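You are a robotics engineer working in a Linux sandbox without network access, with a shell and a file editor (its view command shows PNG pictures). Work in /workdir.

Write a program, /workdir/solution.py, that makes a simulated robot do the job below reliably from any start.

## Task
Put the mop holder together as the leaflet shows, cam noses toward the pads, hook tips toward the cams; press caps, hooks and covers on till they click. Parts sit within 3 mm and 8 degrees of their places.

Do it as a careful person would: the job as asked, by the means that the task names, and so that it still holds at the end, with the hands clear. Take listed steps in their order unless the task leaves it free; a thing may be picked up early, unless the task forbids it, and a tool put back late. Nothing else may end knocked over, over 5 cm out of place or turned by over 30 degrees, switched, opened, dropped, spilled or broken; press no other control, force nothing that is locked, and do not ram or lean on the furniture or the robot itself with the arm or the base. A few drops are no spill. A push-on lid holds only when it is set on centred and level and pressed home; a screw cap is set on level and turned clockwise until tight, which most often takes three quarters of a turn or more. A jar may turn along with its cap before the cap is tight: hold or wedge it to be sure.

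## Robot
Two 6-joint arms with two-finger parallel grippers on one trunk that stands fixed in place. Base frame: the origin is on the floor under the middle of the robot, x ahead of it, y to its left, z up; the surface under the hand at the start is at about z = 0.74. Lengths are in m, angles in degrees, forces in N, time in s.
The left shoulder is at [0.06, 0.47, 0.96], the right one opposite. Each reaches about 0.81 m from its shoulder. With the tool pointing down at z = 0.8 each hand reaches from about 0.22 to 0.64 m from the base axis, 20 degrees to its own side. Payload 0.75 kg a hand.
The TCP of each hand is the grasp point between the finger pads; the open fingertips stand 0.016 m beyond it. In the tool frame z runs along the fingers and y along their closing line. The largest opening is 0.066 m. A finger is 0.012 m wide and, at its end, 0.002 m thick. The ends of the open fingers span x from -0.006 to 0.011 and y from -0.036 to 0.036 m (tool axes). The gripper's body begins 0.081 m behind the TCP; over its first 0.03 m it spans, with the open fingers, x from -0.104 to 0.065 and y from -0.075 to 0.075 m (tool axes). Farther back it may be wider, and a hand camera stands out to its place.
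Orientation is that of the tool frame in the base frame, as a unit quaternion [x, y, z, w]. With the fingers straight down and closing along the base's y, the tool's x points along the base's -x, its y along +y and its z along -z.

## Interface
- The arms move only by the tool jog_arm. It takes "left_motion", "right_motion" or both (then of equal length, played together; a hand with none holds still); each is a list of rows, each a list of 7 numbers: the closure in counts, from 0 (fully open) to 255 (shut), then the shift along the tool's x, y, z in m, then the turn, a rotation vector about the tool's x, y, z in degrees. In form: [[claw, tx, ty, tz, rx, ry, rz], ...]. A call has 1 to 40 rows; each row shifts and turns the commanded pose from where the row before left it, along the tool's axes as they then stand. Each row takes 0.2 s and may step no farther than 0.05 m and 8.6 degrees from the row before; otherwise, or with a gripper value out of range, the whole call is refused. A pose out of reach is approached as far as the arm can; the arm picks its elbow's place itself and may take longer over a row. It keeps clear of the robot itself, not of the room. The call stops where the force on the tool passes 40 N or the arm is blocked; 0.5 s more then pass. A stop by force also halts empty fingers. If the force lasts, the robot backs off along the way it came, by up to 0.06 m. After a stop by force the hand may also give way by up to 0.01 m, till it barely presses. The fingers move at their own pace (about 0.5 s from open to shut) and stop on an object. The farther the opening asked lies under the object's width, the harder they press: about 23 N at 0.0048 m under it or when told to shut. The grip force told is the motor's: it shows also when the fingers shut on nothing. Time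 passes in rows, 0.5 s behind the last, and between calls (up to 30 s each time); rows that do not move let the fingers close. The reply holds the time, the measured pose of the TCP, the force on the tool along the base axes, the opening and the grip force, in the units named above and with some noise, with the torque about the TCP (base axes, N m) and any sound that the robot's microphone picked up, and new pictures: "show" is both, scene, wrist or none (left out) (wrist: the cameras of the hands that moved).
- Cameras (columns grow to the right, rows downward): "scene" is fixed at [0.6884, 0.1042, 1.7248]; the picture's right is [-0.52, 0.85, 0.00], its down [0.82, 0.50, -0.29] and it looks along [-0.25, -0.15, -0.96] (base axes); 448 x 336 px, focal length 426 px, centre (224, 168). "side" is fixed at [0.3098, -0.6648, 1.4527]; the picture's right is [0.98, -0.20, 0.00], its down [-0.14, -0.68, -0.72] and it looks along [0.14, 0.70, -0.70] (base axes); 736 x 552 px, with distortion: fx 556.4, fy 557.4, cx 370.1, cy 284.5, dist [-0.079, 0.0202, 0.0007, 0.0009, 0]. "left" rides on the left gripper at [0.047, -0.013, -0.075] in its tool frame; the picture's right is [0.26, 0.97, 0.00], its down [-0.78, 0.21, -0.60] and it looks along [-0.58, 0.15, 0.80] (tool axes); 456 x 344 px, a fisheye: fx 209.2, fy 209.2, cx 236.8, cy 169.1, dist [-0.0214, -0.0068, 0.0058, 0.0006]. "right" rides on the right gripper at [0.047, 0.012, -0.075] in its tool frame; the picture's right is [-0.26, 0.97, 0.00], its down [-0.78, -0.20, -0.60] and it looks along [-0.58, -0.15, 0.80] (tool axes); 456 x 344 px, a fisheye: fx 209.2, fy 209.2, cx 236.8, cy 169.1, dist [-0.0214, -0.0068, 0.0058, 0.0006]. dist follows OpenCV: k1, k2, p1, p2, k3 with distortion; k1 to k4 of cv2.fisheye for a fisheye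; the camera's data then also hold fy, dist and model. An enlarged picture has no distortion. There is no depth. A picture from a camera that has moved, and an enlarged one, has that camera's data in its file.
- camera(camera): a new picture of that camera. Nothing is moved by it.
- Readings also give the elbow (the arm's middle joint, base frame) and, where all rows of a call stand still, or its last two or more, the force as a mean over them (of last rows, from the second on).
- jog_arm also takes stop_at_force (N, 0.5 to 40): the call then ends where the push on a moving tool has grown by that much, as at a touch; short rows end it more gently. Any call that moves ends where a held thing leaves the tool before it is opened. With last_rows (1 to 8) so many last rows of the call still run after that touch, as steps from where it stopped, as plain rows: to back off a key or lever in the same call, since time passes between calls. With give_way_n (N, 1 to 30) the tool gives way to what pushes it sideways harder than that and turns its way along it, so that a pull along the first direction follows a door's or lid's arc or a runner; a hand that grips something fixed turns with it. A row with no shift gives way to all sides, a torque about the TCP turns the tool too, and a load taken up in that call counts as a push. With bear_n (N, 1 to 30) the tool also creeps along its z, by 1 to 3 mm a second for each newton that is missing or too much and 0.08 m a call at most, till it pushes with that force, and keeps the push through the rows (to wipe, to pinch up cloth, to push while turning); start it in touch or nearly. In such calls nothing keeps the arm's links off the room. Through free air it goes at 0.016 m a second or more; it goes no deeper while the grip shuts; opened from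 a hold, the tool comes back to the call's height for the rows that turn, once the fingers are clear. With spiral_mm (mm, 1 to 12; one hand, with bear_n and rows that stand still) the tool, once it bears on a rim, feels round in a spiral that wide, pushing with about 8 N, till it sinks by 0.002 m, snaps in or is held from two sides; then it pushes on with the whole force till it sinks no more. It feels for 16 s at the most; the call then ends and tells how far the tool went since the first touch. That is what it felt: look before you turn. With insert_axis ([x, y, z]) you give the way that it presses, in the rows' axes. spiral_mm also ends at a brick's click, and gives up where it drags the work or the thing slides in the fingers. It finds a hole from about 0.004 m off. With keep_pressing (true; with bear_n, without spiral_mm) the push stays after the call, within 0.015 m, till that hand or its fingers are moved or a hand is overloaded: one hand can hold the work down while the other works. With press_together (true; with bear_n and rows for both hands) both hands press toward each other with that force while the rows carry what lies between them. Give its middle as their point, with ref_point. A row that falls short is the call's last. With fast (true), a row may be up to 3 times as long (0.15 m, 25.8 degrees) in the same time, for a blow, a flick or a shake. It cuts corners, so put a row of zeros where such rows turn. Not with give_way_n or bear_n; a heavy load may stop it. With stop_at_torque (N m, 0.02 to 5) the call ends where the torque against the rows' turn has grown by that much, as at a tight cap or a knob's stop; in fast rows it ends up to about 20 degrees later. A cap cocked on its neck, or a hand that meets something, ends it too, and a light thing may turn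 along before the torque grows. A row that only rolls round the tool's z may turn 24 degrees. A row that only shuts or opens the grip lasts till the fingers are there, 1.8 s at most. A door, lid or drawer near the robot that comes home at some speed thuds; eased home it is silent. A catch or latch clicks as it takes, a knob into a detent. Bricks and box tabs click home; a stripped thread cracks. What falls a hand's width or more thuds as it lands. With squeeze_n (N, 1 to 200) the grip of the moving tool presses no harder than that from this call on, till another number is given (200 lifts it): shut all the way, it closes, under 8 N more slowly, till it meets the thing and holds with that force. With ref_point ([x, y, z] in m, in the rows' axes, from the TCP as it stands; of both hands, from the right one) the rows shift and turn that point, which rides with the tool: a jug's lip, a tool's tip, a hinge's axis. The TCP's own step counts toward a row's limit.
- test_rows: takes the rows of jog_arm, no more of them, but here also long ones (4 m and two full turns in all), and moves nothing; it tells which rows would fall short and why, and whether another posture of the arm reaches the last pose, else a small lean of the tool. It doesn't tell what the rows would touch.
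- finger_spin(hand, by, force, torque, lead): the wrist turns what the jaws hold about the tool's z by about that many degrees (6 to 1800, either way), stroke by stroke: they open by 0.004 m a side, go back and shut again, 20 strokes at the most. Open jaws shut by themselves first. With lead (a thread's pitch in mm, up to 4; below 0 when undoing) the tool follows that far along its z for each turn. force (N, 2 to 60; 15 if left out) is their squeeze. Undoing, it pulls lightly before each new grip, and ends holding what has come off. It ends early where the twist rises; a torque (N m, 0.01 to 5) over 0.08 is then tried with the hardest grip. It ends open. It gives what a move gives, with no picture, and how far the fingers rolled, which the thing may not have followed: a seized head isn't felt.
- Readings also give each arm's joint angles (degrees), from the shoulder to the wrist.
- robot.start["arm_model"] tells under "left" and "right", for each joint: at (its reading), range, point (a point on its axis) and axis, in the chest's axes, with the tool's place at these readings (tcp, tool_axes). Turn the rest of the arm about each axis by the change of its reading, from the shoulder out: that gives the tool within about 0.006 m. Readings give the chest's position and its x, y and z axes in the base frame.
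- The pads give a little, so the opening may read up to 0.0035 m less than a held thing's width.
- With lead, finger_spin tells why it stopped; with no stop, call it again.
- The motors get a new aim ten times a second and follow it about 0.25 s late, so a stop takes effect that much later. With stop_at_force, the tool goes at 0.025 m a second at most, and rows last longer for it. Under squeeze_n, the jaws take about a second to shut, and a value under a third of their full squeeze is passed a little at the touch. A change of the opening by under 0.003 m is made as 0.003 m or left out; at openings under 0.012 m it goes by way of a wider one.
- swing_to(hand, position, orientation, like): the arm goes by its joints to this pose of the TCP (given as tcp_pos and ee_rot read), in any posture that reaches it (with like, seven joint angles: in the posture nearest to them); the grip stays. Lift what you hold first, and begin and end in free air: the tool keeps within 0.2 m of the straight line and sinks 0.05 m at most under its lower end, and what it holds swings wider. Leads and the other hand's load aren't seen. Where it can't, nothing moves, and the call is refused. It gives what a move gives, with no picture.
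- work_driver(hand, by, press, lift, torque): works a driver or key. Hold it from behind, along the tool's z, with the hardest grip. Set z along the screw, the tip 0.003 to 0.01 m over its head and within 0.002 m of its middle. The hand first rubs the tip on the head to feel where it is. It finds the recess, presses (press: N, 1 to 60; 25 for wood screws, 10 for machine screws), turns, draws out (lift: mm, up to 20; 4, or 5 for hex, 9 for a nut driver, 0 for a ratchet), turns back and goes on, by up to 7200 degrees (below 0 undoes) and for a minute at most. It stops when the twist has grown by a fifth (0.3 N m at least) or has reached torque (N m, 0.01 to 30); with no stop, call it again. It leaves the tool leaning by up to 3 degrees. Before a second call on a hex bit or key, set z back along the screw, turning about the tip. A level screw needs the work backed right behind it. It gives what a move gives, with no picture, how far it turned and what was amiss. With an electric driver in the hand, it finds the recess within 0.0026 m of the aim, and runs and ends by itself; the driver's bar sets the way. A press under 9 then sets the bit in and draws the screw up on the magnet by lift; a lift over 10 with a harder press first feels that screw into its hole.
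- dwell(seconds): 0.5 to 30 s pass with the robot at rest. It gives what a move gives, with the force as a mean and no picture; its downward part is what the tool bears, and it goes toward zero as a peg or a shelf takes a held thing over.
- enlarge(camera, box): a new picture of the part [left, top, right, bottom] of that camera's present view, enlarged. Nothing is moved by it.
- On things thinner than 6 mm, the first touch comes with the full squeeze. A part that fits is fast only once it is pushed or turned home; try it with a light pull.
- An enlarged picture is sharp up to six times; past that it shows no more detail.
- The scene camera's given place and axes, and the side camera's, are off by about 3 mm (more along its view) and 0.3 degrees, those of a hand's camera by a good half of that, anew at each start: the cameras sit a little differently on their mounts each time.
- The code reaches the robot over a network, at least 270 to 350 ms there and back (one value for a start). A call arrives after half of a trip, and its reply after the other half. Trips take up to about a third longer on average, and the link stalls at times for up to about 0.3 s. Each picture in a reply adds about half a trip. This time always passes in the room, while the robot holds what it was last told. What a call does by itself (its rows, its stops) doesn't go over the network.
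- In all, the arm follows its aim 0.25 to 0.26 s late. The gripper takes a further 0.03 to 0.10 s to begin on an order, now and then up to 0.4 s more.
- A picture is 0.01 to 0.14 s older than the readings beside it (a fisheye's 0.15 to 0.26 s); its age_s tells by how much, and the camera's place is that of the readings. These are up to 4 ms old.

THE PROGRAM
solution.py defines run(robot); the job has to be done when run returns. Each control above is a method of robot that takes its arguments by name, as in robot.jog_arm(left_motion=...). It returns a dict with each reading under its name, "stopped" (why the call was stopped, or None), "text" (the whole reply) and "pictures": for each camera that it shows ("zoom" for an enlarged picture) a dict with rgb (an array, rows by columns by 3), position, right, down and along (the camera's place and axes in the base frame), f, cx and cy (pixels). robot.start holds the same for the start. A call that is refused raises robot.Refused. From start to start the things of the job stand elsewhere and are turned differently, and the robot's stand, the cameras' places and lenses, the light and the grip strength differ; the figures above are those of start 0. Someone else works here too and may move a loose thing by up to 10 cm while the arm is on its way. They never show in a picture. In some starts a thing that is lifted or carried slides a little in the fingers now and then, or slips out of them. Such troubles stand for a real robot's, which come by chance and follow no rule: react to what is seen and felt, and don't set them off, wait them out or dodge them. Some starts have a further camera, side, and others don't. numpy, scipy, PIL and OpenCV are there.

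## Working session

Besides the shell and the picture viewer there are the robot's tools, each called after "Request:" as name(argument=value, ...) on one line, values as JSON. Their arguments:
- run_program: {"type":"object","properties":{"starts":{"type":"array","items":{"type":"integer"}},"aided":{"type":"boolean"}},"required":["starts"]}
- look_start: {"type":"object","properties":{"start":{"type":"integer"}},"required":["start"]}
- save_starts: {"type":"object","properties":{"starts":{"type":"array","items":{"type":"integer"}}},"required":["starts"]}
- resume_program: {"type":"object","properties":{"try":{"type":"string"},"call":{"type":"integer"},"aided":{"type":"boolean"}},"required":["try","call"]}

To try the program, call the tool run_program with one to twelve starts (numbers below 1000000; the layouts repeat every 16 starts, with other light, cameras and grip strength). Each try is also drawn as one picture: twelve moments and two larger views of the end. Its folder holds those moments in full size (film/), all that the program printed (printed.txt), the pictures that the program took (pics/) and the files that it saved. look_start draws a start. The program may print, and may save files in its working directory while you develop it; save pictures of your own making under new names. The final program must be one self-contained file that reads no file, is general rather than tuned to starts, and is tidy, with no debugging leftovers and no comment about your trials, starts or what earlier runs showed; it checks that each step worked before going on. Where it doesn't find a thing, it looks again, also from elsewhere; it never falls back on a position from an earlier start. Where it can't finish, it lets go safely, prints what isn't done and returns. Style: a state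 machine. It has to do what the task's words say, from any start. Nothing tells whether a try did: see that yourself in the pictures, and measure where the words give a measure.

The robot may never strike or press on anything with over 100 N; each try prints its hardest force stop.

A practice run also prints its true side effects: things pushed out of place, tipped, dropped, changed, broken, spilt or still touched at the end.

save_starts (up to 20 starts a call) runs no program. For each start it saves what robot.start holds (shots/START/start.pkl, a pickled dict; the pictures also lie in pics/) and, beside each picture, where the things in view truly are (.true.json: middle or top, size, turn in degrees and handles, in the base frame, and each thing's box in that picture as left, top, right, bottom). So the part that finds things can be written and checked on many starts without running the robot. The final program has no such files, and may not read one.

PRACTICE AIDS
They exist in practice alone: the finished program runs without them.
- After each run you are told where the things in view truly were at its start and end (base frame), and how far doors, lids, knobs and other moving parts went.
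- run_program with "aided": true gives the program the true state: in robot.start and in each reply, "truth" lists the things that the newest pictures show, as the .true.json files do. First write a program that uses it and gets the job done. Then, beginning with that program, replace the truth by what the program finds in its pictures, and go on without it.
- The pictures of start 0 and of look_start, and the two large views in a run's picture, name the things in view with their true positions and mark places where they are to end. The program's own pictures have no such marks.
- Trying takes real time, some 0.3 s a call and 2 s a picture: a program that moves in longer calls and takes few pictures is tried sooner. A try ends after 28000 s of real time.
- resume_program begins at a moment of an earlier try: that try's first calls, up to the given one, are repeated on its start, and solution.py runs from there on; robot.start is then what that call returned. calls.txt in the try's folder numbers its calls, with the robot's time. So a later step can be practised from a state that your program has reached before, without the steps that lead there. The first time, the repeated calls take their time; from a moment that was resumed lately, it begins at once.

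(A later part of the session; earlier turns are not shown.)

View /workdir/runs/034_start5051/film.png

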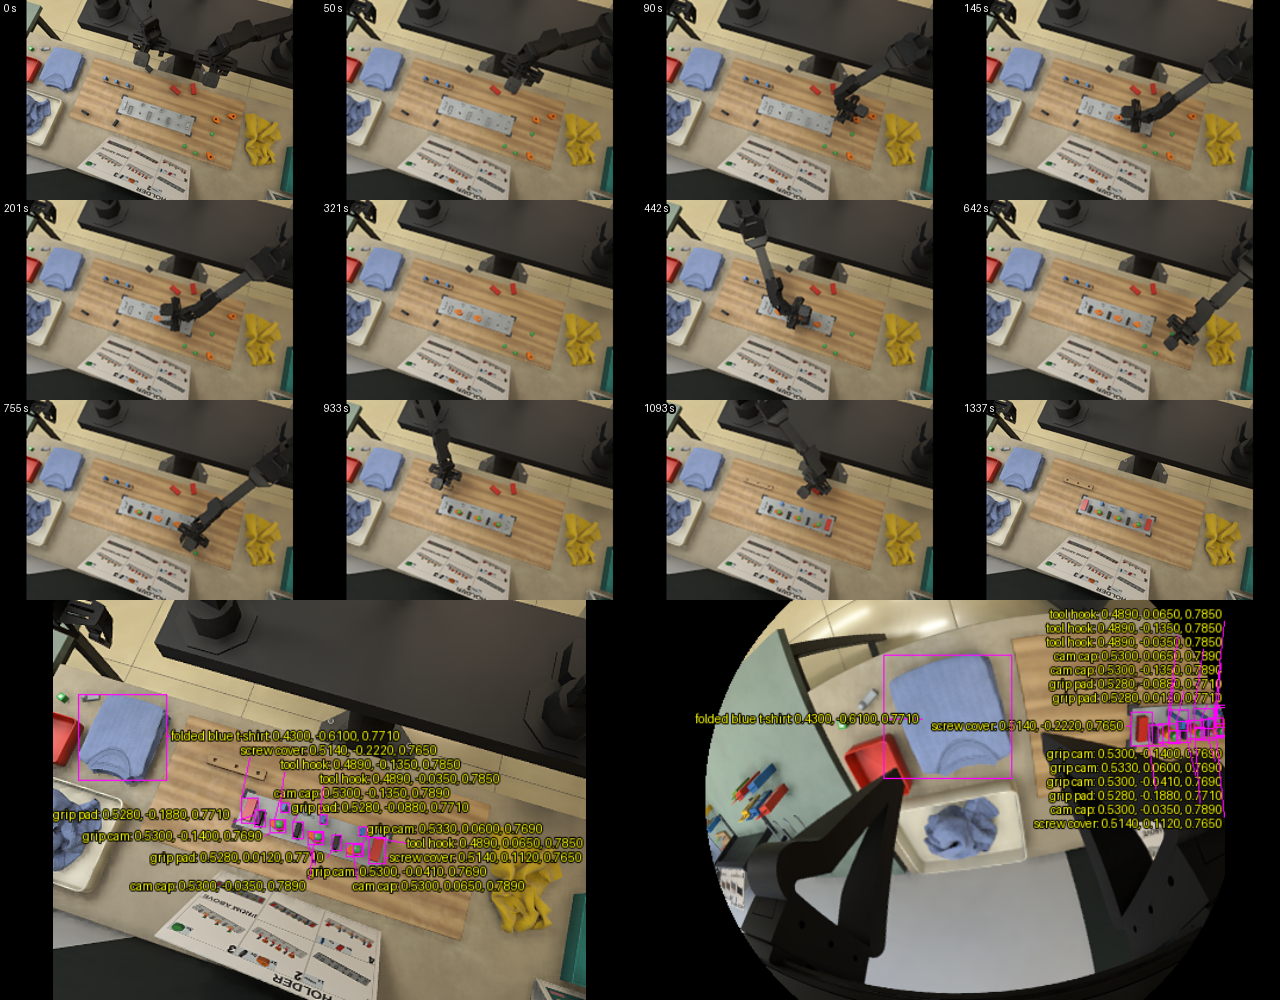

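```bash
cd /workdir; cat dev/s80_job.py
```

```text
# ---------------------------------------------------------------------------
# What is known of the work: the rail, its seats and the loose parts
# ---------------------------------------------------------------------------

@dataclass(eq=False)
class Seat:
    kind: Kind
    T: np.ndarray
    filled: bool = False    # a part has been seen to sit right on it
    sure: bool = False      # and it has clicked home or, for a pad, has been seen from aside
    presses: int = 0
    straightenings: int = 0
    setbacks: int = 0
    askew: Sighting = None  # its part, where that was last seen not to sit right

    @property
    def done(self):
        return self.filled and (self.sure or self.kind is CAM)

    @property
    def pending(self):
        """Whether there is more to try; a part that sits right but won't click doesn't hold up the rest."""
        return not self.done and not (self.filled and self.presses >= MOST_PRESSES)

    def hypotheses(self):
        """How a part may sit on it, as (pose, covariance) pairs: home first, then stuck, tilted or turned."""
        amiss = [(shifted(self.T, height * MM * UP), spread((1.5, 1.5, 2.5), (6, 6, 7)))
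                 for height in np.arange(4, self.kind.guided + 7, 6)]
        if self.kind is PAD:
            amiss[:1] = [(self.T @ pose(rot("x", tilt), (0, tilt / 5 * MM, 5 * MM)), spread((0.4, 1, 1), (3, 1, 1)))
                         for tilt in (-18, 0, 18)]
        if self.kind is CAM:
            amiss += [(self.T @ pose(rot("z", turn)), spread((0.5, 0.5, 1), (1, 1, 12))) for turn in range(30, 331, 30)]
        return [(self.T, spread((0.5, 0.5, 1), (1, 1, 6 if self.kind is CAM else 1.5))), *amiss]

    def admits(self, T):
        """Whether a part could be at this pose without sinking into the seat."""
        return apply(inv(self.T) @ T, self.kind.shape.points)[:, 2].min() > -1.5 * MM

    def misfit(self, T):
        """How far a part is from sitting right: sideways and upward in mm, its tilt and turn in degrees."""
        local = inv(self.T) @ T
        period = 360 / len(self.kind.turns)
        turn = (heading(local) + period / 2) % period - period / 2
        return np.abs([np.linalg.norm(local[:2, 3]) / MM, local[2, 3] / MM, angle_between(local[:3, 2], UP), turn])

    def holds(self, T):
        return np.all(self.misfit(T) < self.kind.slack)

    def guides(self, T):
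        """Whether a part has entered this seat, so that it need only be set straight."""
        return np.all(self.misfit(T)[:3] < (5.5, self.kind.entry - 3, 25))

    def carries(self, T):
        """Whether a part is on this seat at all, however badly."""
        return np.all(self.misfit(T)[:3] < (11, self.kind.entry, 25))


class Work:
    def __init__(self, rail):
        self.bench = self.rail = rail   # the bench's frame is that of the rail within its brackets
        self.seats = [Seat(kind, self.at(*place, kind.level)) for kind in KINDS for place in kind.places]
        self.cam_under = dict(zip(self.seats_of(CAP), self.seats_of(CAM)))
        self.loose = []

    def at(self, x, y, z):
        """The bench's frame, moved to a point of it that is given in mm."""
        return self.bench @ pose(p=np.array([x, y, z]) * MM)

    def move_rail(self, T):
        for seat in self.seats:
            seat.T = T @ inv(self.rail) @ seat.T
        self.rail = T

    def move_board(self, T):
        for part in self.loose:
            part.T = T @ inv(self.bench) @ part.T
        self.bench = T

    def seated(self, but=None):
        return [(seat.kind.shape, seat.T) for seat in self.seats if seat.filled and seat is not but]

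    def bodies(self, *but):
        return self.seated() + [(part.kind.shape, part.T) for part in self.loose if part not in but]

    def terrain(self, *but):
        return Terrain(self.bench, [(RAIL, self.rail), *self.bodies(*but)])

    def terrain_at_turn_of(self, part):
        """The terrain when the part is the last of its kind to be fitted."""
        earlier = KINDS[:KINDS.index(part.kind) + 1]
        fitted = [(seat.kind.shape, seat.T) for seat in self.seats if seat.kind in earlier]
        waiting = [(other.kind.shape, other.T) for other in self.loose if other.kind not in earlier]
        return Terrain(self.bench, [(RAIL, self.rail), *fitted, *waiting])

    def seats_of(self, kind):
        return [seat for seat in self.seats if seat.kind is kind]

    def is_capped(self, seat):
        return any(cap.filled and cam is seat for cap, cam in self.cam_under.items())

    def free_seats(self, kind):
        return [seat for seat in self.seats_of(kind) if not seat.filled]

    def missing(self, kinds=KINDS):
        return any(sum(part.kind is kind for part in self.loose) < len(self.free_seats(kind)) for kind in kinds)

    def parts_for(self, seat):
        """The loose parts that may go to a seat; one that is on a seat already stays with that."""
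        parts = [part for part in self.loose if part.kind is seat.kind]
        own = [part for part in parts if seat.carries(part.T)]
        if own or self.is_capped(seat):
            return own
        return [part for part in parts if not any(other.carries(part.T) for other in self.free_seats(seat.kind))]

    def observe(self, scene):
        """Brings the loose parts and the free seats up to date with a picture; returns the fresh sightings."""
        fresh = []
        for kind in filter(self.free_seats, KINDS):
            expected = [guess for seat in self.free_seats(kind) for guess in seat.hypotheses()]
            if kind is HOOK:
                expected += [(self.at(*hole, level), spread(2.5, lean))
                             for hole in STAND_HOLES for level, lean in ((3, 1.5), (6, 10))]
            fresh += scene.find(kind, [guess for guess in expected if scene.faces(guess[0])], self.seated())
        self.loose = [part for part in self.loose if not scene.lacks(part.kind, part.T)]
        fresh = [part for part in fresh if not any(part.is_shade_of(other) for other in fresh + self.loose)]
        for part in fresh:
            twins = [old for old in self.loose if old not in fresh and old.is_near(part)]
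            if all(part.merit > old.merit - 0.05 for old in twins):
                self.loose = [old for old in self.loose if old not in twins]
                holding = [seat for seat in self.free_seats(part.kind) if seat.holds(part.T)]
                if holding:
                    holding[0].filled = True
                else:
                    self.loose.append(part)
        trace('saw', parts=[(p.kind.name, *(apply(inv(self.rail), p.centre) / MM).round().astype(int).tolist()) for p in fresh])
        return fresh

    def review(self, seat, scene):
        """Checks a filled seat in a picture. A part that doesn't sit right counts as loose again."""
        if seat.sure and not scene.lacks(seat.kind, seat.T):
            return
        home, *amiss = (scene.examine(seat.kind, *guess, self.seated(but=seat)) for guess in seat.hypotheses())

        def beats_home(sighting):
            """A cap and a hook hide much of a cam, so it takes more to believe that it has turned."""
            margin = 0.2 if seat.kind is CAM and seat.misfit(sighting.T)[1] < 2 else 0.06
            return seat.admits(sighting.T) and sighting.merit > home.merit + margin

        seen = max(filter(beats_home, amiss), key=lambda sighting: sighting.merit, default=home)
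        trace('review', kind=seat.kind.name, seen=seen, scene=scene, misfit=seat.misfit(seen.T), rival=max(s.merit for s in amiss) - home.merit)
        if not (seen.sound and seat.holds(seen.T)):
            seat.filled = seat.sure = False
            seat.setbacks += 1
            seat.askew = seen if seen.sound and seen.support > 0.75 and scene.located else None
            self.loose.append(seen)
            trace('BAD SEAT', kind=seat.kind.name)


# ---------------------------------------------------------------------------
# The job, as a state machine: each state is a method that returns the next one
# ---------------------------------------------------------------------------

PARKED = np.array([-15.0, -12, 95, 0, 95, -15])
SURVEYING = np.array([59.0, 15, 67, 0, 98, 47])
HOVER = 50 * MM
# Places for a hand's camera over its own half of the board, in the bench's frame.
RAIL_LOOKOUTS = [(130, -140, 300), (100, -160, 220), (160, -190, 260)]
LOOKOUTS = [(130, -135, 300), (310, -135, 300)]
FURTHER_LOOKOUTS = [(20, -40, 200), (200, -40, 200), (370, -40, 200), (340, -250, 220), (120, -250, 220)]
# With the fingers pointing at the rail, the camera sees it past a held part.
POINTING_LOOKOUTS = [(80, 0, 0, 260), (110, 0, 0, 150), (60, 50, 0, 300), (60, -50, 0, 300)]
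MOST_SETBACKS, MOST_MISSES, MOST_STRAIGHTENINGS, MOST_PRESSES, MOST_STATES = 10, 6, 4, 5, 1000
HARDEST_PRESS = 34


class Assembly:
    def __init__(self, robot):
        self.robot = robot
        self.arms = [Arm(robot, "left"), Arm(robot, "right")]
        self.arm = None         # the one at work; the other is parked
        self.work = None
        self.steps_done = 0     # of the leaflet
        self.inspected = False      # since there was last something to do
        self.rail_checked = False   # since it was last touched
        self.seat = self.part = self.plan = None
        self.held = None        # the part's pose in the hand, as last seen
        self.misses = 0         # of the seat, with the present grasp

    def run(self):
        state = self.find_rail
        for _ in range(MOST_STATES):
            state = self.step(state)
            if state is None:
                break
        self.finish()

    def step(self, state):
        try:
            return state()
        except (Interrupted, self.robot.Refused, np.linalg.LinAlgError, cv2.error):
            trace('STOPPED', why=_tb.format_exc()[-300:].replace(chr(10), ' '))
            return self.recover

    # --- helpers ---

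    def use(self, arm):
        if self.arm not in (None, arm):
            self.travel(self.arm.calibration.hand(PARKED))
        self.arm = arm
        return arm

    def arms_in_turn(self):
        """Both arms, the one at work first, each with the sign of its half of the rail."""
        arms = sorted(self.arms, key=lambda arm: arm is not self.arm)
        return [(arm, np.sign(apply(inv(self.work.bench), arm.chain.shoulder)[0])) for arm in arms]

    def look_at(self, point, half=100):
        """A scene from the hand's camera. Where it shows the rail, the hand is located by that."""
        view, work = self.arm.look(point, half), self.work
        located = fix_hand(self.arm, view, work.rail, [(BENCH, work.bench), *work.bodies()], self.load())
        return Scene(view, work.rail, work.bench, self.arm.bodies(), located)

    def travel(self, target):
        """Takes the hand to a pose, with its part or else with open fingers."""
        if self.held is None:
            self.arm.claw = 0
        load = [] if self.held is None else apply(self.held, surface_points(self.part.kind.shape, 6 * MM))
        self.arm.travel(target, self.work.terrain(), load)

    def go_to_lookout(self, arm, x, y, height, short=0):
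        """Takes a hand to a point of the bench's frame, or so far short of it, leaning as its reach needs."""
        self.use(arm)
        point = self.work.at(x, y, height)[:3, 3]
        leans = Rotation.from_rotvec(np.arange(0, 50, 5)[:, None] * DEG * arm.chain.lean_axis(point))
        R = leans.as_matrix() @ rot("z", 12 * arm.chain.signs[0]) @ rot("y", 180)
        hands = pose(R, point - short * MM * R[..., 2])
        self.travel(hands[posture_cost(arm.calibration, hands).argmin()])

    def look_from(self, arm, x, y, height):
        self.go_to_lookout(arm, x, y, height)
        return self.look_at(self.work.at(x - 10 * np.sign(x), y + 90, 0)[:3, 3], 103)

    def doubts_rail(self, scene):
        return not (scene.located or self.rail_checked)

    def follow_rail(self):
        """Measures the rail anew in the hand camera's whole view; tells whether it was found, lying flat."""
        work, view = self.work, self.arm.look()
        rough, fitted = spot_rail(view), [(shape, inv(work.rail) @ T) for shape, T in work.seated()]
        if rough is None:
            return False
        rail = measure_rail(view, rough, spread(6, (4, 1, 2)), self.arm.bodies() + self.load(), fitted)
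        if rail is None or angle_between(rail[:3, 2], UP) > 7:
            return False
        if within_brackets(view, rail):
            rail = pose(rot("z", heading(rail)), [*rail[:2, 3], work.bench[2, 3]])
            work.move_board(rail)
        trace('rail', change=to_twist(inv(work.rail) @ rail), board=work.bench is rail)
        work.move_rail(rail)
        for arm in self.arms:
            arm.calibration.loosen(base=spread(2, 0.2))
        return True

    def load(self):
        return [] if self.held is None else [(self.part.kind.shape, self.arm.hand @ self.held)]

    def has_part(self):
        return self.held is not None and self.arm.gap > 3 * MM

    def look_at_held(self):
        return self.look_at(apply(self.arm.hand @ self.held, self.part.kind.shape.centre / 2))

    def measure_held(self, scene):
        """Measures how the part sits in the fingers; tells whether it could be made out."""
        arm, kind = self.arm, self.part.kind
        expected, A = arm.hand @ inv(self.plan.grasp), adjoint(self.plan.grasp @ pose(p=PINCH))
        steady, slid = (A @ doubt @ A.T for doubt in (spread((1.5, 0.35, 1.5), 1.5), spread((5, 0.6, 5), (4, 18, 4))))
        sightings = [scene.examine(kind, expected, doubt, self.work.seated(), trials=trials)
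                     for doubt, trials in ((steady, 900), (slid / 5, 2000), (slid, 4000))]

        def rating(sighting):
            """A pad merges with the fingers and with shadows, so it takes more to believe that it has slid."""
            way = apply(sighting.T, kind.shape.points) - apply(expected, kind.shape.points)
            head_start = 0.1 if kind is PAD and sighting is sightings[0] else 0
            return sighting.merit + head_start - 0.009 * np.linalg.norm(way, axis=1).max() / MM

        seen = max(sightings, key=rating)
        if seen.sound:
            T, surprise = seen.weighed_against(expected, steady)
            if surprise > 14:
                T = seen.weighed_against(expected, slid)[0]
                self.plan.grasp = inv(T) @ arm.hand
            self.held = inv(arm.hand) @ T
        trace('held', seen=seen, scene=scene, change=to_twist(inv(expected) @ arm.hand @ self.held), fixed=scene.located, chi=seen.weighed_against(expected, steady)[1])
        return seen.sound

    def let_go(self):
        arm = self.arm
        arm.set_gap(self.work.terrain().widest_gap(arm.side, shifted(arm.hand, 2 * MM * UP), self.plan.span))
        self.held = None
        self.rail_checked = False
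        arm.rise(HOVER)

    def planner(self, seat, *lifted):
        return Planner(self.arms, self.work.terrain(*lifted), seat.kind, seat.T)
< truncated lines 309-395 >
...ace: looks from elsewhere, and follows it if it has been moved."""
        self.seat.setbacks += 1
        A = adjoint(self.work.bench)
        for arm in self.arms:   # a small shift of the board comes to the same as one of the arms' bases
            arm.calibration.loosen(base=A @ spread((5, 5, 0), (0, 0, 0.8)) @ A.T)
        arms = self.arms_in_turn()[:1 if self.has_part() else 2]
        for (arm, way), (x, *rest) in itertools.product(arms, POINTING_LOOKOUTS):
            self.go_to_lookout(arm, way * x, *rest)
            if self.look_at(self.work.at(way * x, 0, 0)[:3, 3]).located or self.follow_rail():
                self.rail_checked = True
                return self.replan(to_seat=True) if self.has_part() else self.inspect
        return None

    def search(self):
        """Looks for lost parts from ever more places."""
        self.seat.setbacks += 1
        for lookouts in (LOOKOUTS, FURTHER_LOOKOUTS):
            for (arm, way), (x, y, height) in itertools.product(self.arms_in_turn(), lookouts):
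                if self.work.missing(KINDS if lookouts is LOOKOUTS else [self.seat.kind]):
                    scene = self.look_from(arm, way * x, y, height)
                    if (x, y, height) in RAIL_LOOKOUTS and self.doubts_rail(scene):
                        return self.refind_rail
                    self.work.observe(scene)
        if self.work.missing([self.seat.kind]):
            self.seat.setbacks += 3
        return self.choose

    def choose(self):
        """Takes up the first step of the leaflet that isn't done, with the seat that is hardest to reach."""
        if any(seat.presses < MOST_PRESSES for seat in self.may_have_popped()):
            return self.seek_popped
        kinds = itertools.chain(*LEAFLET_STEPS[:self.steps_done + 1])
        seats = next(filter(None, ([seat for seat in self.work.seats_of(kind) if seat.pending] for kind in kinds)), [])
        if not seats:
            return self.next_step if self.inspected else self.inspect
        self.inspected = False
        if any(seat.setbacks > MOST_SETBACKS for seat in seats):
            return None
        for self.seat in (seat for seat in seats if seat.filled):
            return self.press if self.seat.kind.clicks else self.verify
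        if any(self.gets_cut_off(part) and self.plan_aside(part) for part in self.work.loose):
            return self.approach
        terrains, options = functools.lru_cache(None)(self.work.terrain), []
        for seat in seats:
            plans = [(Planner(self.arms, terrains(part), seat.kind, seat.T).from_table(part.T), part, seat)
                     for part in self.work.parts_for(seat)]
            options += sorted((option for option in plans if option[0]), key=lambda option: option[0].cost)[:1]
        if not options:
            self.seat = seats[0]
            return self.make_room
        self.plan, self.part, self.seat = max(options, key=lambda option: (option[2] is self.seat, option[0].cost))
        return self.approach

    def next_step(self):
        self.steps_done += 1
        return self.choose if self.steps_done < len(LEAFLET_STEPS) else None

    def seek_popped(self):
        """Only its click tells which part has come undone, so they are pressed in turn, the nearest first."""
        self.seat = min(self.may_have_popped(),
                        key=lambda seat: (seat.presses, np.linalg.norm((seat.T - self.arm.hand)[:2, 3])))
        self.inspected = False
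        return self.press

    def make_room(self):
        """No part can be taken for the seat: sets one aside, or another that crowds it, or else looks anew."""
        work, seat = self.work, self.seat
        wanted = work.parts_for(seat)
        seat.setbacks += 1
        for self.part in [] if work.is_capped(seat) else wanted:
            self.plan = self.planner(seat, self.part).makeshift(self.part.T)
            if self.plan:
                return self.approach
        for part, other in itertools.product(wanted, work.loose):
            if other not in wanted and np.linalg.norm(part.centre - other.centre) < 70 * MM:
                if np.isfinite(self.planner(seat, part, other).pickup_cost(part.T)) and self.plan_aside(other):
                    return self.approach
        work.loose = [part for part in work.loose if part not in wanted]
        return self.search

    def approach(self):
        """Hovers over the part and looks whether it lies as it was thought to."""
        arm, before = self.use(self.plan.arm), self.part
        self.travel(shifted(before.T @ self.plan.grasp, HOVER * UP))
        scene = self.look_at(before.centre, 80)
        if before is self.seat.askew and not scene.lacks(before.kind, before.T):
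            self.seat.askew = None
            return self.grasp
        self.work.loose.remove(before)
        near = [part for part in self.work.observe(scene) if part.is_near(before) and part in self.work.loose]
        if not near:
            arm.failures.append(before.T @ self.plan.grasp)
            return self.search if self.work.missing([before.kind]) else self.choose
        self.part = near[0]
        alike = self.part.T @ pose(rot("z", before.kind.turns))
        changes = sizes(to_twist(inv(before.T) @ alike)) / (MM, DEG)
        self.part.T = alike[changes[:, 1].argmin()]
        trace('hover', seen=self.part, scene=scene, change=to_twist(inv(before.T) @ self.part.T), fixed=scene.located)
        hand = self.part.T @ self.plan.grasp
        if not scene.located:   # then a seeming change of the part's level is an error of the hand's
            hand = shifted(hand, (before.centre - self.part.centre) * UP)
        has_room = self.work.terrain(self.part).openings(arm.side, hand, self.plan.span)
        if has_room and np.all(changes[changes[:, 1].argmin()] < (10, 12)):
            return self.grasp
        self.seat.setbacks += 1
        return self.choose

    def grasp(self):
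        arm, part, plan = self.arm, self.part, self.plan
        target = part.T @ plan.grasp
        arm.set_gap(self.work.terrain(part).widest_gap(arm.side, target, plan.span))
        stages = descent(apply(part.T, part.kind.shape.points)[:, 2].max() - apply(target, PINCH)[2] + 10 * MM, 4)
        arm.poise(target, PINCH, stages)
        arm.ease(target, PINCH, stages)
        trace('at', error=to_twist(inv(target) @ arm.hand))
        if np.linalg.norm(apply(arm.hand, PINCH) - apply(target, PINCH)) < 4 * MM:
            arm.set_gap(0)
            trace('grip', gap=arm.gap, width=plan.width)
            if -5.5 * MM < arm.gap - plan.width < 3.5 * MM:
                self.work.loose.remove(part)
                self.held, self.misses = inv(plan.grasp), 0
                in_place = self.seat.guides(part.T) and self.seat.straightenings < MOST_STRAIGHTENINGS
                return self.straighten if in_place or self.work.is_capped(self.seat) else self.lift
        arm.failures.append(target)
        return self.recover

    def straighten(self):
        """Sets a part right that has entered its seat already. Drawing it out could lift the rail with it."""
        arm, seat, start = self.arm, self.seat, self.part.T
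        clicks, gap, held, points = arm.clicks, arm.gap, inv(arm.hand) @ start, seat.kind.shape.points
        seat.straightenings += 1
        goal = self.turn_within_reach()
        high_side = (apply(start, points) - apply(goal, points))[:, 2].max()
        for share in (1, 0.8, 0, 0):
            wanted = shifted(goal, share * max(high_side - 2 * MM, 0) * UP)
            arm.line_to(wanted @ inv(held), pivot=held[:3, 3])
            if arm.gap < gap - 3 * MM or np.linalg.norm((arm.hand @ held - wanted)[:2, 3]) > 7 * MM:
                arm.failures.append(start @ self.plan.grasp)
                break
        seat.sure = seat.kind.clicks and arm.clicks > clicks
        return self.release

    def lift(self):
        self.arm.rise(22 * MM)
        if not self.has_part():
            return self.recover
        self.measure_held(self.look_at_held())
        return self.carry

    def carry(self):
        above = (self.part.kind.entry * self.plan.final + 20) * MM
        self.travel(shifted(self.plan.goal, above * UP) @ inv(self.held))
        return self.check_hold

    def check_hold(self):
        """Over the goal: is the part still in the fingers, and so that it can go there?"""
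        arm, plan = self.arm, self.plan
        if not self.has_part():
            return self.recover
        scene, cam = self.look_at_held(), self.work.cam_under.get(self.seat)
        seen = self.measure_held(scene)
        if not plan.final:
            return self.set_down
        if self.doubts_rail(scene):
            return self.refind_rail
        if cam and scene.lacks(CAM, cam.T):
            cam.filled = False
            return self.replan(to_seat=False)
        if not seen or self.misses >= MOST_MISSES or self.seat.setbacks > MOST_SETBACKS:
            arm.failures.append(plan.goal @ plan.grasp)
            return self.replan(to_seat=False)
        hand = shifted(plan.goal, 1.5 * MM * UP) @ inv(self.held)
        if self.work.terrain().openings(arm.side, hand, plan.span) and within_limits(arm.calibration.joints(hand), -2):
            return self.insert
        return self.replan(to_seat=True)

    def set_down(self):
        arm, kind, goal = self.arm, self.part.kind, self.plan.goal
        target, centre = shifted(goal, -MM * UP) @ inv(self.held), apply(self.held, kind.shape.centre)
        arm.poise(target, centre, descent(10 * MM, 3))
        arm.ease(target, centre, descent(10 * MM, 3))
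        trace('down', error=to_twist(inv(goal) @ arm.hand @ self.held))
        self.let_go()
        self.part.T = goal
        self.work.loose.append(self.part)
        return self.choose

    def insert(self):
        """Eases the part onto its seat and pushes it down. Where it catches, it is lifted for another go."""
        arm, kind, goal = self.arm, self.part.kind, self.plan.goal
        aside = rot("z", 120 * self.misses)[:, 0] * 0.6 * MM * (self.misses > 1)
        guided = goal @ pose(p=kind.guided * MM * UP + aside)
        stages, clicks = descent(max(kind.entry - kind.guided + 7, 16) * MM, 7), arm.clicks
        arm.poise(guided @ inv(self.held), self.held[:3, 3], stages)
        self.measure_held(self.look_at_held())
        arm.ease(guided @ inv(self.held), self.held[:3, 3], stages)
        trace('in', error=to_twist(inv(guided) @ arm.hand @ self.held))
        height = (arm.hand @ self.held)[2, 3] - goal[2, 3]
        if height < (kind.guided + 3.5) * MM:
            height = arm.push_down(self.held[:3, 3], height, kind.push)
        self.seat.sure = kind.clicks and arm.clicks > clicks
        if height < 4 * MM or self.seat.sure:
            return self.release
        self.misses += 1
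        trace('MISS')
        arm.rise((kind.entry + 18) * MM - height)
        return self.check_hold

    def release(self):
        self.let_go()
        self.seat.filled = True
        return self.verify

    def verify(self):
        """Looks whether the part sits right; at a pad from aside, since its edge doesn't show a tilt."""
        seat = self.seat
        if seat.kind is PAD:
            x = apply(inv(self.work.bench), seat.T[:3, 3])[0] / MM
            arm, way = next((arm, way) for arm, way in self.arms_in_turn() if way * x > -100)
            self.go_to_lookout(arm, x + way * 85, 40, 22, 95)
        else:
            self.arm.set_gap(MAX_GAP)
        scene = self.look_at(apply(seat.T, seat.kind.shape.centre))
        if self.doubts_rail(scene):
            return self.refind_rail
        self.work.review(seat, scene)
        seat.sure |= seat.kind is PAD and seat.filled
        return self.choose

    def press(self):
        """Presses a part that is on its seat with the shut fingers till it clicks."""
        seat = self.seat
        top = apply(seat.T, seat.kind.shape.points[:, 2].max() * UP)
        planned = plan_press(self.arms, self.work.terrain(), top)
        if not planned:
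            seat.presses = MOST_PRESSES
            return self.choose
        arm, target = self.use(planned[0]), shifted(planned[1], 2 * MM * UP)
        self.travel(shifted(target, 25 * MM * UP))
        if self.doubts_rail(self.look_at(top)):
            return self.refind_rail
        arm.set_gap(0)
        clicks = arm.clicks
        seat.presses += 1
        arm.poise(target, TIPS, descent(10 * MM, 4))
        arm.ease(target, TIPS, descent(10 * MM, 4))
        arm.push_down(TIPS, apply(arm.hand, TIPS)[2] - top[2], min(19 + 5 * seat.presses, HARDEST_PRESS))
        arm.rise(35 * MM)
        seat.sure |= arm.clicks > clicks
        self.rail_checked = False
        return self.verify

    def inspect(self):
        """Looks over all that is on the rail before the leaflet's next step, and at the end."""
        for arm, way in self.arms_in_turn():
            self.go_to_lookout(arm, way * 85, -135, 170)
            scene = self.look_at(apply(self.work.rail, np.array([way * 85, 0, 20]) * MM))
            if self.doubts_rail(scene):
                return self.refind_rail
            for seat in self.work.seats:
                if seat.filled and way * apply(inv(self.work.rail), seat.T[:3, 3])[0] > 0:
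                    self.work.review(seat, scene)
        self.inspected = True
        return self.choose

    def recover(self):
        """After a stop, a missed grasp or a lost part: gets clear and looks how things stand."""
        arm = self.arm
        if self.seat is None:
            return None
        if self.has_part():
            self.misses += 2
            return self.lift
        self.held = None
        arm.set_gap(arm.gap + 10 * MM)
        arm.line_to(shifted(arm.hand, HOVER * UP))
        arm.set_gap(MAX_GAP)
        scene = self.look_at(np.r_[arm.hand[:2, 3], self.work.bench[2, 3]], 103)
        if scene.faces(self.seat.T) and not scene.located:
            return self.refind_rail
        self.work.observe(scene)
        return self.search

    def finish(self):
        """Puts down what is still held, takes the hands clear and tells what isn't done."""
        with contextlib.suppress(Interrupted, self.robot.Refused):
            if self.has_part():
                self.replan(to_seat=False)
                self.carry()
                self.set_down()
        with contextlib.suppress(Interrupted, self.robot.Refused):
            self.use(None)
        if self.work is None:
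            print("Not done: the rail wasn't found.")
            return
        for seat in self.work.seats:
            if not seat.done:
                fault = "hasn't clicked home" if seat.filled and seat.kind.clicks else "isn't in place"
                print(f"Not done: the {seat.kind.name} at {seat.T[:2, 3].round(3).tolist()} {fault}.")
        if self.may_have_popped():
            print("Not done: a part was heard to pop off its catch and hasn't clicked home again.")


def run(robot):
    Assembly(robot).run()
```

```bash
cd /workdir; sed -n 305,400p dev/s80_job.py
```

```text
        arm.rise(HOVER)

    def planner(self, seat, *lifted):
        return Planner(self.arms, self.work.terrain(*lifted), seat.kind, seat.T)

    def replan(self, to_seat):
        """Finds the held part another goal; at worst it goes back to where it lay."""
        self.plan.grasp = inv(self.held)
        plan = self.planner(self.seat).from_hand(self.plan, to_seat)
        self.plan = plan or replace(self.plan, goal=self.part.T, final=False)
        self.seat.setbacks += 1
        return self.carry

    def plan_aside(self, part):
        """Plans to set a part down on a bare patch of the board; tells whether that can be done."""
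        for seat in self.work.free_seats(part.kind):
            plan = self.planner(seat, part).from_table(part.T, fewest_moves=2)
            if plan:
                self.plan, self.part, self.seat = plan, part, seat
                return True
        return False

    def gets_cut_off(self, part):
        """Whether a part lies behind the rail so that those fitted before it would be in the hand's way."""
        seats = self.work.free_seats(part.kind)
        if not seats or seats[0].setbacks > 2 or apply(inv(self.work.rail), part.centre)[1] < RAIL.points[:, 1].max():
            return False
        return Planner(self.arms, self.work.terrain_at_turn_of(part), part.kind, seats[0].T).pickup_cost(part.T) > 8

    def turn_within_reach(self):
        """The pose nearest to the right one that the hand can give its part without taking it off the seat."""
        arm, alike = self.arm, self.seat.T @ pose(rot("z", self.seat.kind.turns))
        way = poses_between(self.part.T, alike[(alike[:, :3, 0] @ self.part.T[:3, 0]).argmax()])[:20]
        hands = way @ self.plan.grasp
        free = within_limits(arm.calibration.joints(hands), -2)
        free &= self.work.terrain().hand_room(arm.side, hands, arm.gap) > -2 * MM
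        if not free.all():
            arm.failures.append(self.part.T @ self.plan.grasp)
        return way[max(np.cumprod(free).sum() - 1, 0)]

    def may_have_popped(self):
        """The seats whose parts have clicked home, if one of them has since been heard to come undone."""
        clicked = [seat for seat in self.work.seats if seat.kind.clicks and seat.sure]
        return clicked if len(clicked) > sum(arm.clicks - arm.pops for arm in self.arms) else []

    # --- states ---

    def find_rail(self):
        """Finds the rail with a fixed camera, else with a hand's camera, which tells its place only roughly."""
        for arm in self.arms:
            arm.line_to(arm.chain.tool(PARKED), ROW_SHIFT)
        fixed_cameras = [name for name in ("scene", "side") if name in self.robot.start["pictures"]]
        for camera in fixed_cameras * 2:
            rail = locate_rail(self.robot, camera, spread(6, (0.3, 0.3, 1.5)))
            if rail is not None:
                self.work = Work(rail)
                return self.calibrate
        for arm in self.arms:
            arm.calibration.loosen(base=spread((20, 20, 8), (0.5, 0.5, 2.5)))
        for arm in self.arms:
            arm.follow(SURVEYING[None])
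            rail = locate_rail(self.robot, arm.side, spread((6, 6, 12), (4, 4, 2)))
            arm.follow(PARKED[None])
            if rail is not None:
                self.work = Work(shifted(rail, (BOARD_LEVEL - rail[2, 3]) * UP))
                return self.calibrate
        return None

    def calibrate(self):
        """Locates each hand and its camera by the rail, and takes stock of the parts."""
        for arm, way in reversed(self.arms_in_turn()):
            middle = self.work.at(way * 120, 0, 0)[:3, 3]
            self.go_to_lookout(arm, way * 130, -140, 300)
            arm.set_gap(25 * MM)
            fix_mount(arm, arm.look(apply(arm.hand, PINCH), 80))
            for x, y, height in RAIL_LOOKOUTS:
                self.go_to_lookout(arm, way * x, y, height)
                scene = self.look_at(middle)
                if scene.located:
                    break
            else:
                return None
            balance_white(arm, scene.view, self.work.rail)
            self.go_to_lookout(arm, way * 130, -30, 110)
            self.look_at(middle)
            for x, y, height in LOOKOUTS:
                self.work.observe(self.look_from(arm, way * x, y, height))
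        return self.choose

    def refind_rail(self):
        """The rail wasn't seen in its place: looks from elsewhere, and follows it if it has been moved."""
        self.seat.setbacks += 1
        A = adjoint(self.work.bench)
        for arm in self.arms:   # a small shift of the board comes to the same as one of the arms' bases
            arm.calibration.loosen(base=A @ spread((5, 5, 0), (0, 0, 0.8)) @ A.T)
        arms = self.arms_in_turn()[:1 if self.has_part() else 2]
```

```bash
cd /workdir; cat dev/s50_planning.py
```

```text
# ---------------------------------------------------------------------------
# Clearances, and planning who takes a part how
# ---------------------------------------------------------------------------

MAX_GAP = 0.066


def gaps_round(span):
    """Openings of the fingers round a part, from the narrowest that will do to the one preferred."""
    return np.minimum(span + np.array([5, 9, 14]) * MM, MAX_GAP)


@functools.lru_cache(maxsize=200)
def surface_points(shape, spacing):
    """Points spread over a shape, about this far apart."""
    points = []
    for solid in shape.solids:
        bottom, top = (0 * ring + ring.mean(0) for ring in solid.rings[[0, -1]])
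        for low, high in zip([bottom, *solid.rings], [*solid.rings, top]):
            for ring in np.linspace(low, high, 2 + int(np.abs(high - low).max() / spacing)):
                for a, b in zip(ring, np.roll(ring, -1, 0)):
                    count = 1 + int(np.linalg.norm(b - a) / spacing)
                    points.append(np.linspace(a, b, count, endpoint=False))
    return np.vstack(points)


@functools.lru_cache(maxsize=None)
def hand_points(side, gap_mm):
    """Points on the fingers' ends, and on the rest of the hand."""
    gap = gap_mm * MM
    rest = np.vstack([surface_points(palm_shape(gap), 16 * MM), camera_shape(side).points])
    return surface_points(finger_shape(gap), 6 * MM), rest[rest[:, 2] > -0.15]


@functools.lru_cache(maxsize=None)
def shallow_pinches(shape):
    """Grasps from all sides across each axis of a shape, and their widths."""
    points, found = surface_points(shape, 2 * MM) - shape.centre, []
    for axes, tilt, flip in itertools.product((UPRIGHT, rot("z", 90), rot("x", 90)), range(0, 360, 10), (0, 180)):
        R = axes @ rot("y", tilt) @ rot("z", flip)
        x, y, z = (points @ R).T / MM
        for aside, depth in itertools.product((-8, 0, 8), (5, 9)):
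            level = z.min(initial=np.inf, where=np.abs(x - aside) < 3) + depth
            pinched = y[np.hypot(x - aside, z - level) < 3]
            if len(pinched) and np.ptp(pinched) > np.ptp(y) - 1:
                tcp = shape.centre + R @ (np.array([aside, 0, level]) * MM - PINCH)
                found.append((pose(R, tcp), round(np.ptp(y)) * MM))
    return [np.array(column) for column in zip(*found)]


class Terrain:
    """Heights of all that stands on the table, on a millimetre grid in the bench's frame."""

    CORNER, SIZE = np.array([-760, -480]), np.array([1520, 860])
    WIDENINGS = (1, 4, 14)
    SURROUNDINGS = Shape(block(BLACK, 130, 520, -9, 45, -495, 15), block(BLACK, 200, 520, -9, 150, -660, 15),
                         block(BLACK, 300, 520, -9, 65, 610, 15))
    PLATFORM = Shape(block(BLACK, 600, 1400, 800, 835, -110, 0))

    def __init__(self, bench, bodies):
        self.to_bench = inv(bench)
        fixed = [(BENCH, bench), (self.SURROUNDINGS, bench), (self.PLATFORM, np.eye(4))]
        outlines = [apply(self.to_bench @ T, solid.points)
                    for shape, T in fixed + bodies for solid in shape.solids]
        behind = (np.arange(self.SIZE[1]) + self.CORNER[1]) * MM - BOARD_HIGH[1]
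        self.heights = {}
        for widening in self.WIDENINGS:
            grid = np.full(self.SIZE[::-1], -9 * MM, np.float32)
            for points in sorted(outlines, key=lambda p: p[:, 2].max()):
                hull = cv2.convexHull(np.rint(points[:, :2] / MM - self.CORNER).astype(np.int32))
                top = float(points[:, 2].max())
                cv2.fillConvexPoly(grid, hull, top)
                cv2.polylines(grid, [hull], True, top, 2 * widening)
            leaflet = 1.75 * (behind + (widening - 12) * MM) - 9 * MM
            self.heights[widening] = np.maximum(grid, leaflet[:, None].astype(np.float32))

    def headroom(self, T, points, widening):
        """For each pose, the least height of the points over the terrain, its things widened so."""
        local = (self.to_bench @ T).astype(np.float32)
        at = local[..., :3, :3] @ points.T.astype(np.float32) + local[..., :3, 3:]
        x, y = (np.clip(at[..., i, :] / MM - self.CORNER[i] + 0.5, 0, self.SIZE[i] - 1).astype(int)
                for i in (0, 1))
        return (at[..., 2, :] - self.heights[widening][y, x]).min(-1)

    def hand_room(self, side, T, gap, roomy=False):
        """How far the hand could sink before it comes too close to something."""
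        tips, rest = hand_points(side, int(round(gap / MM)))
        near, far = (4, 14) if roomy else (1, 4)
        return np.minimum(self.headroom(T, tips, near) - (2.0 if roomy else 0.8) * MM,
                          self.headroom(T, rest, far) - (12 if roomy else 4) * MM)

    def openings(self, side, T, span):
        """For each hand pose, how many of the ever wider openings round a part have room."""
        return np.cumprod([self.hand_room(side, T, gap) >= 0 for gap in gaps_round(span)], 0).sum(0)

    def widest_gap(self, side, T, span):
        return gaps_round(span)[max(self.openings(side, T, span) - 1, 0)]

    def crowding(self, side, T, spans, letting_go):
        """Cost of hand poses round a part for lack of room; infinite where the hand would touch something."""
        cost = np.zeros(len(T))
        by_openings = np.array([np.inf, 0.4, 0.1, 0] if letting_go else [np.inf, 6, 2, 0])
        for span in np.unique(spans):
            same, gap = spans == span, gaps_round(span)[0 if letting_go else -1]
            cost[same] = by_openings[self.openings(side, T[same], span)]
            cost[same] += 1.5 * (self.hand_room(side, T[same], gap, roomy=True) < 0)
        return cost

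    def free_spots(self, radius, near, count):
        """Middles of bare patches of the board, those nearest to a point first."""
        bare = (np.abs(self.heights[1]) < 0.5 * MM).astype(np.uint8)
        room = cv2.distanceTransform(bare, cv2.DIST_L2, 5)[::10, ::10] * MM
        rows, columns = np.nonzero(room > radius)
        local = (np.column_stack([columns, rows]) * 10 + self.CORNER) * MM
        spots = apply(inv(self.to_bench), np.column_stack([local, np.zeros(len(local))]))
        merit = np.linalg.norm(spots[:, :2] - near[:2], axis=1) - 3 * np.minimum(room[rows, columns], 0.06)
        chosen = []
        for spot in spots[np.argsort(merit)]:
            if len(chosen) < count and all(np.linalg.norm(spot - other) > 0.045 for other in chosen):
                chosen.append(spot)
        return chosen


@dataclass
class Plan:
    """The next move of a part: this arm takes it with this grasp, to its seat or to a stopover."""
    arm: object
    grasp: np.ndarray
    width: float
    span: float
    goal: np.ndarray
    final: bool
    cost: float


class Planner:
    """Finds the cheapest chain of moves that brings a part to a seat.

    Where no one grasp of one arm will do, the part is set down on the board in between,
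    which hands it to the other arm or turns it over.
    """

    MOVE_COST, SEAT_WEIGHT, MOST_MOVES, MOST_ROLL = 5.0, 2.0, 4, 0.45

    def __init__(self, arms, terrain, kind, seat):
        self.arms, self.terrain, self.kind = arms, terrain, kind
        self.seats = seat @ pose(rot("z", kind.turns))
        between = np.mean([arm.chain.shoulder for arm in arms], 0) + (0.32, 0, 0)
        spots = terrain.free_spots(kind.shape.radius + 12 * MM, between, 4)
        self.stopovers = np.array([kind.lying(rot("z", yaw) @ rest, spot, spot[2]) for spot in spots
                                   for rest in kind.rests for yaw in range(0, 360, 20)]).reshape(-1, 4, 4)

    def hand_cost(self, arm, hands):
        """The postures' cost, and more for fingers that close aslant or hand poses like those that have failed."""
        cost = posture_cost(arm.calibration, hands) + 6 * np.abs(hands[:, 2, 1])
        for failed in arm.failures:
            near = np.linalg.norm(hands[:, :3, 3] - failed[:3, 3], axis=1) < 15 * MM
            cost += 2.0 * (near & (np.sum(hands[:, :3, :3] * failed[:3, :3], (1, 2)) > 2.85))
        return cost

    def grasp_costs(self, hands, most_roll):
        """The cost for each arm of each hand pose round a part, whatever stands near it."""
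        fit = (hands[:, 2, 2] < -0.45) & (np.abs(hands[:, 2, 1]) < most_roll)
        cost = np.full((len(self.arms), len(hands)), np.inf)
        for arm, row in zip(self.arms, cost):
            row[fit] = self.hand_cost(arm, hands[fit])
        return cost

    def add_crowding(self, cost, hands, spans, letting_go=False):
        for arm, row in zip(self.arms, cost):
            fit = np.isfinite(row)
            row[fit] += self.terrain.crowding(arm.side, hands[fit], spans[fit], letting_go)
        return cost

    def pickup_cost(self, start):
        hands = start @ self.kind.grasps
        return self.add_crowding(self.grasp_costs(hands, self.MOST_ROLL), hands, self.kind.spans).min()

    def from_table(self, start, fewest_moves=1):
        """The first move for a part that lies at start."""
        kind = self.kind
        places = np.vstack([start[None], self.seats, self.stopovers])
        is_seat = np.r_[False, [True] * len(self.seats), [False] * len(self.stopovers)].astype(bool)
        cost = np.array([self.grasp_costs(place @ kind.grasps, 0.12 if number else self.MOST_ROLL)
                         for number, place in enumerate(places)])
        weight = np.where(is_seat, self.SEAT_WEIGHT, 1.0)[:, None, None]
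        unchecked = set(range(len(places)))
        while True:
            total, route, (a, g) = self._cheapest(cost * weight, is_seat, fewest_moves)
            if not np.isfinite(total):
                return None
            if not unchecked & set(route):
                return Plan(self.arms[a], kind.grasps[g], kind.widths[g], kind.spans[g], places[route[1]],
                            is_seat[route[1]], total)
            for number in unchecked & set(route):
                unchecked.remove(number)
                self.add_crowding(cost[number], places[number] @ kind.grasps, kind.spans, is_seat[number])

    def _cheapest(self, cost, is_seat, fewest_moves):
        """Total cost, places passed and first (arm, grasp) of the best chain from place 0 to a seat."""
        flat = cost.reshape(len(cost), -1)
        own = np.tile(self.kind.costs, len(self.arms)) + self.MOVE_COST
        holding, origin = flat[0] + own, np.zeros(flat.shape[1], int)
        best, history = (np.inf, [0], (0, 0)), []
        for _ in range(self.MOST_MOVES):
            if holding.min() >= best[0]:
                break
            arriving = flat + holding
            history.append((origin, arriving.argmin(1)))
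            arrived = arriving.min(1)
            end = np.where(is_seat, arrived, np.inf).argmin()
            if is_seat[end] and arrived[end] < best[0] and len(history) >= fewest_moves:
                route = [end]
                for came_from, held_by in reversed(history):
                    hold = held_by[route[0]]
                    route.insert(0, came_from[hold])
                best = arrived[end], route, np.unravel_index(hold, cost.shape[1:])
            leaving = flat + np.where(is_seat, np.inf, arrived)[:, None]
            holding, origin = leaving.min(0) + own, leaving.argmin(0)
        return best

    def from_hand(self, plan, to_seat):
        """Where a part that is held by a plan's grasp can go: to its seat if it may, else to a stopover."""
        places = np.vstack([self.seats, self.stopovers])
        is_seat = np.arange(len(places)) < len(self.seats)
        hands = shifted(places @ plan.grasp, MM * UP)
        cost = self.hand_cost(plan.arm, hands) + np.where(is_seat, 0 if to_seat else np.inf, 20 - 5 * places[:, 2, 2])
        fit = np.isfinite(cost)
        cost[fit] += self.terrain.crowding(plan.arm.side, hands[fit], np.full(fit.sum(), plan.span), True)
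        best = cost.argmin()
        return replace(plan, goal=places[best], final=is_seat[best]) if np.isfinite(cost[best]) else None

    def makeshift(self, start):
        """A move to a stopover by any pinch at all, for a part that can't be taken properly where it lies."""
        grasps, widths = shallow_pinches(self.kind.shape)
        cost = self.add_crowding(self.grasp_costs(start @ grasps, self.MOST_ROLL), start @ grasps, widths)
        cost += np.linalg.norm((grasps @ pose(p=PINCH))[:, :3, 3] - self.kind.shape.centre, axis=1) / (4 * MM)
        cheapest = zip(*np.unravel_index(np.argsort(cost, None)[:min(np.isfinite(cost).sum(), 12)], cost.shape))
        holds = (Plan(self.arms[a], grasps[g], widths[g], widths[g], start, False, cost[a, g]) for a, g in cheapest)
        return next(filter(None, (self.from_hand(hold, to_seat=False) for hold in holds)), None)


def plan_press(arms, terrain, point):
    """The arm and hand pose with which to press the shut fingers down on a point, or None."""
    options = []
    for arm in arms:
        leans = Rotation.from_rotvec(np.arange(0, 36, 3)[:, None] * DEG * arm.chain.lean_axis(point)).as_matrix()
        R = (leans[:, None] @ rot("z", range(0, 360, 10)) @ rot("y", 180)).reshape(-1, 3, 3)
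        hands = pose(R, point - R @ TIPS)
        cost = posture_cost(arm.calibration, hands) + 6 * np.abs(R[:, 2, 0]) + 2 * np.abs(R[:, 2, 1])
        raised = shifted(hands, 5 * MM * UP)
        cost += np.where(terrain.hand_room(arm.side, raised, 0) < 0, np.inf,
                         1.5 * (terrain.hand_room(arm.side, raised, 0, roomy=True) < 0))
        options.append((cost.min(), arm, hands[cost.argmin()]))
    cost, arm, hand = min(options, key=lambda option: option[0])
    return (arm, hand) if np.isfinite(cost) else None
```

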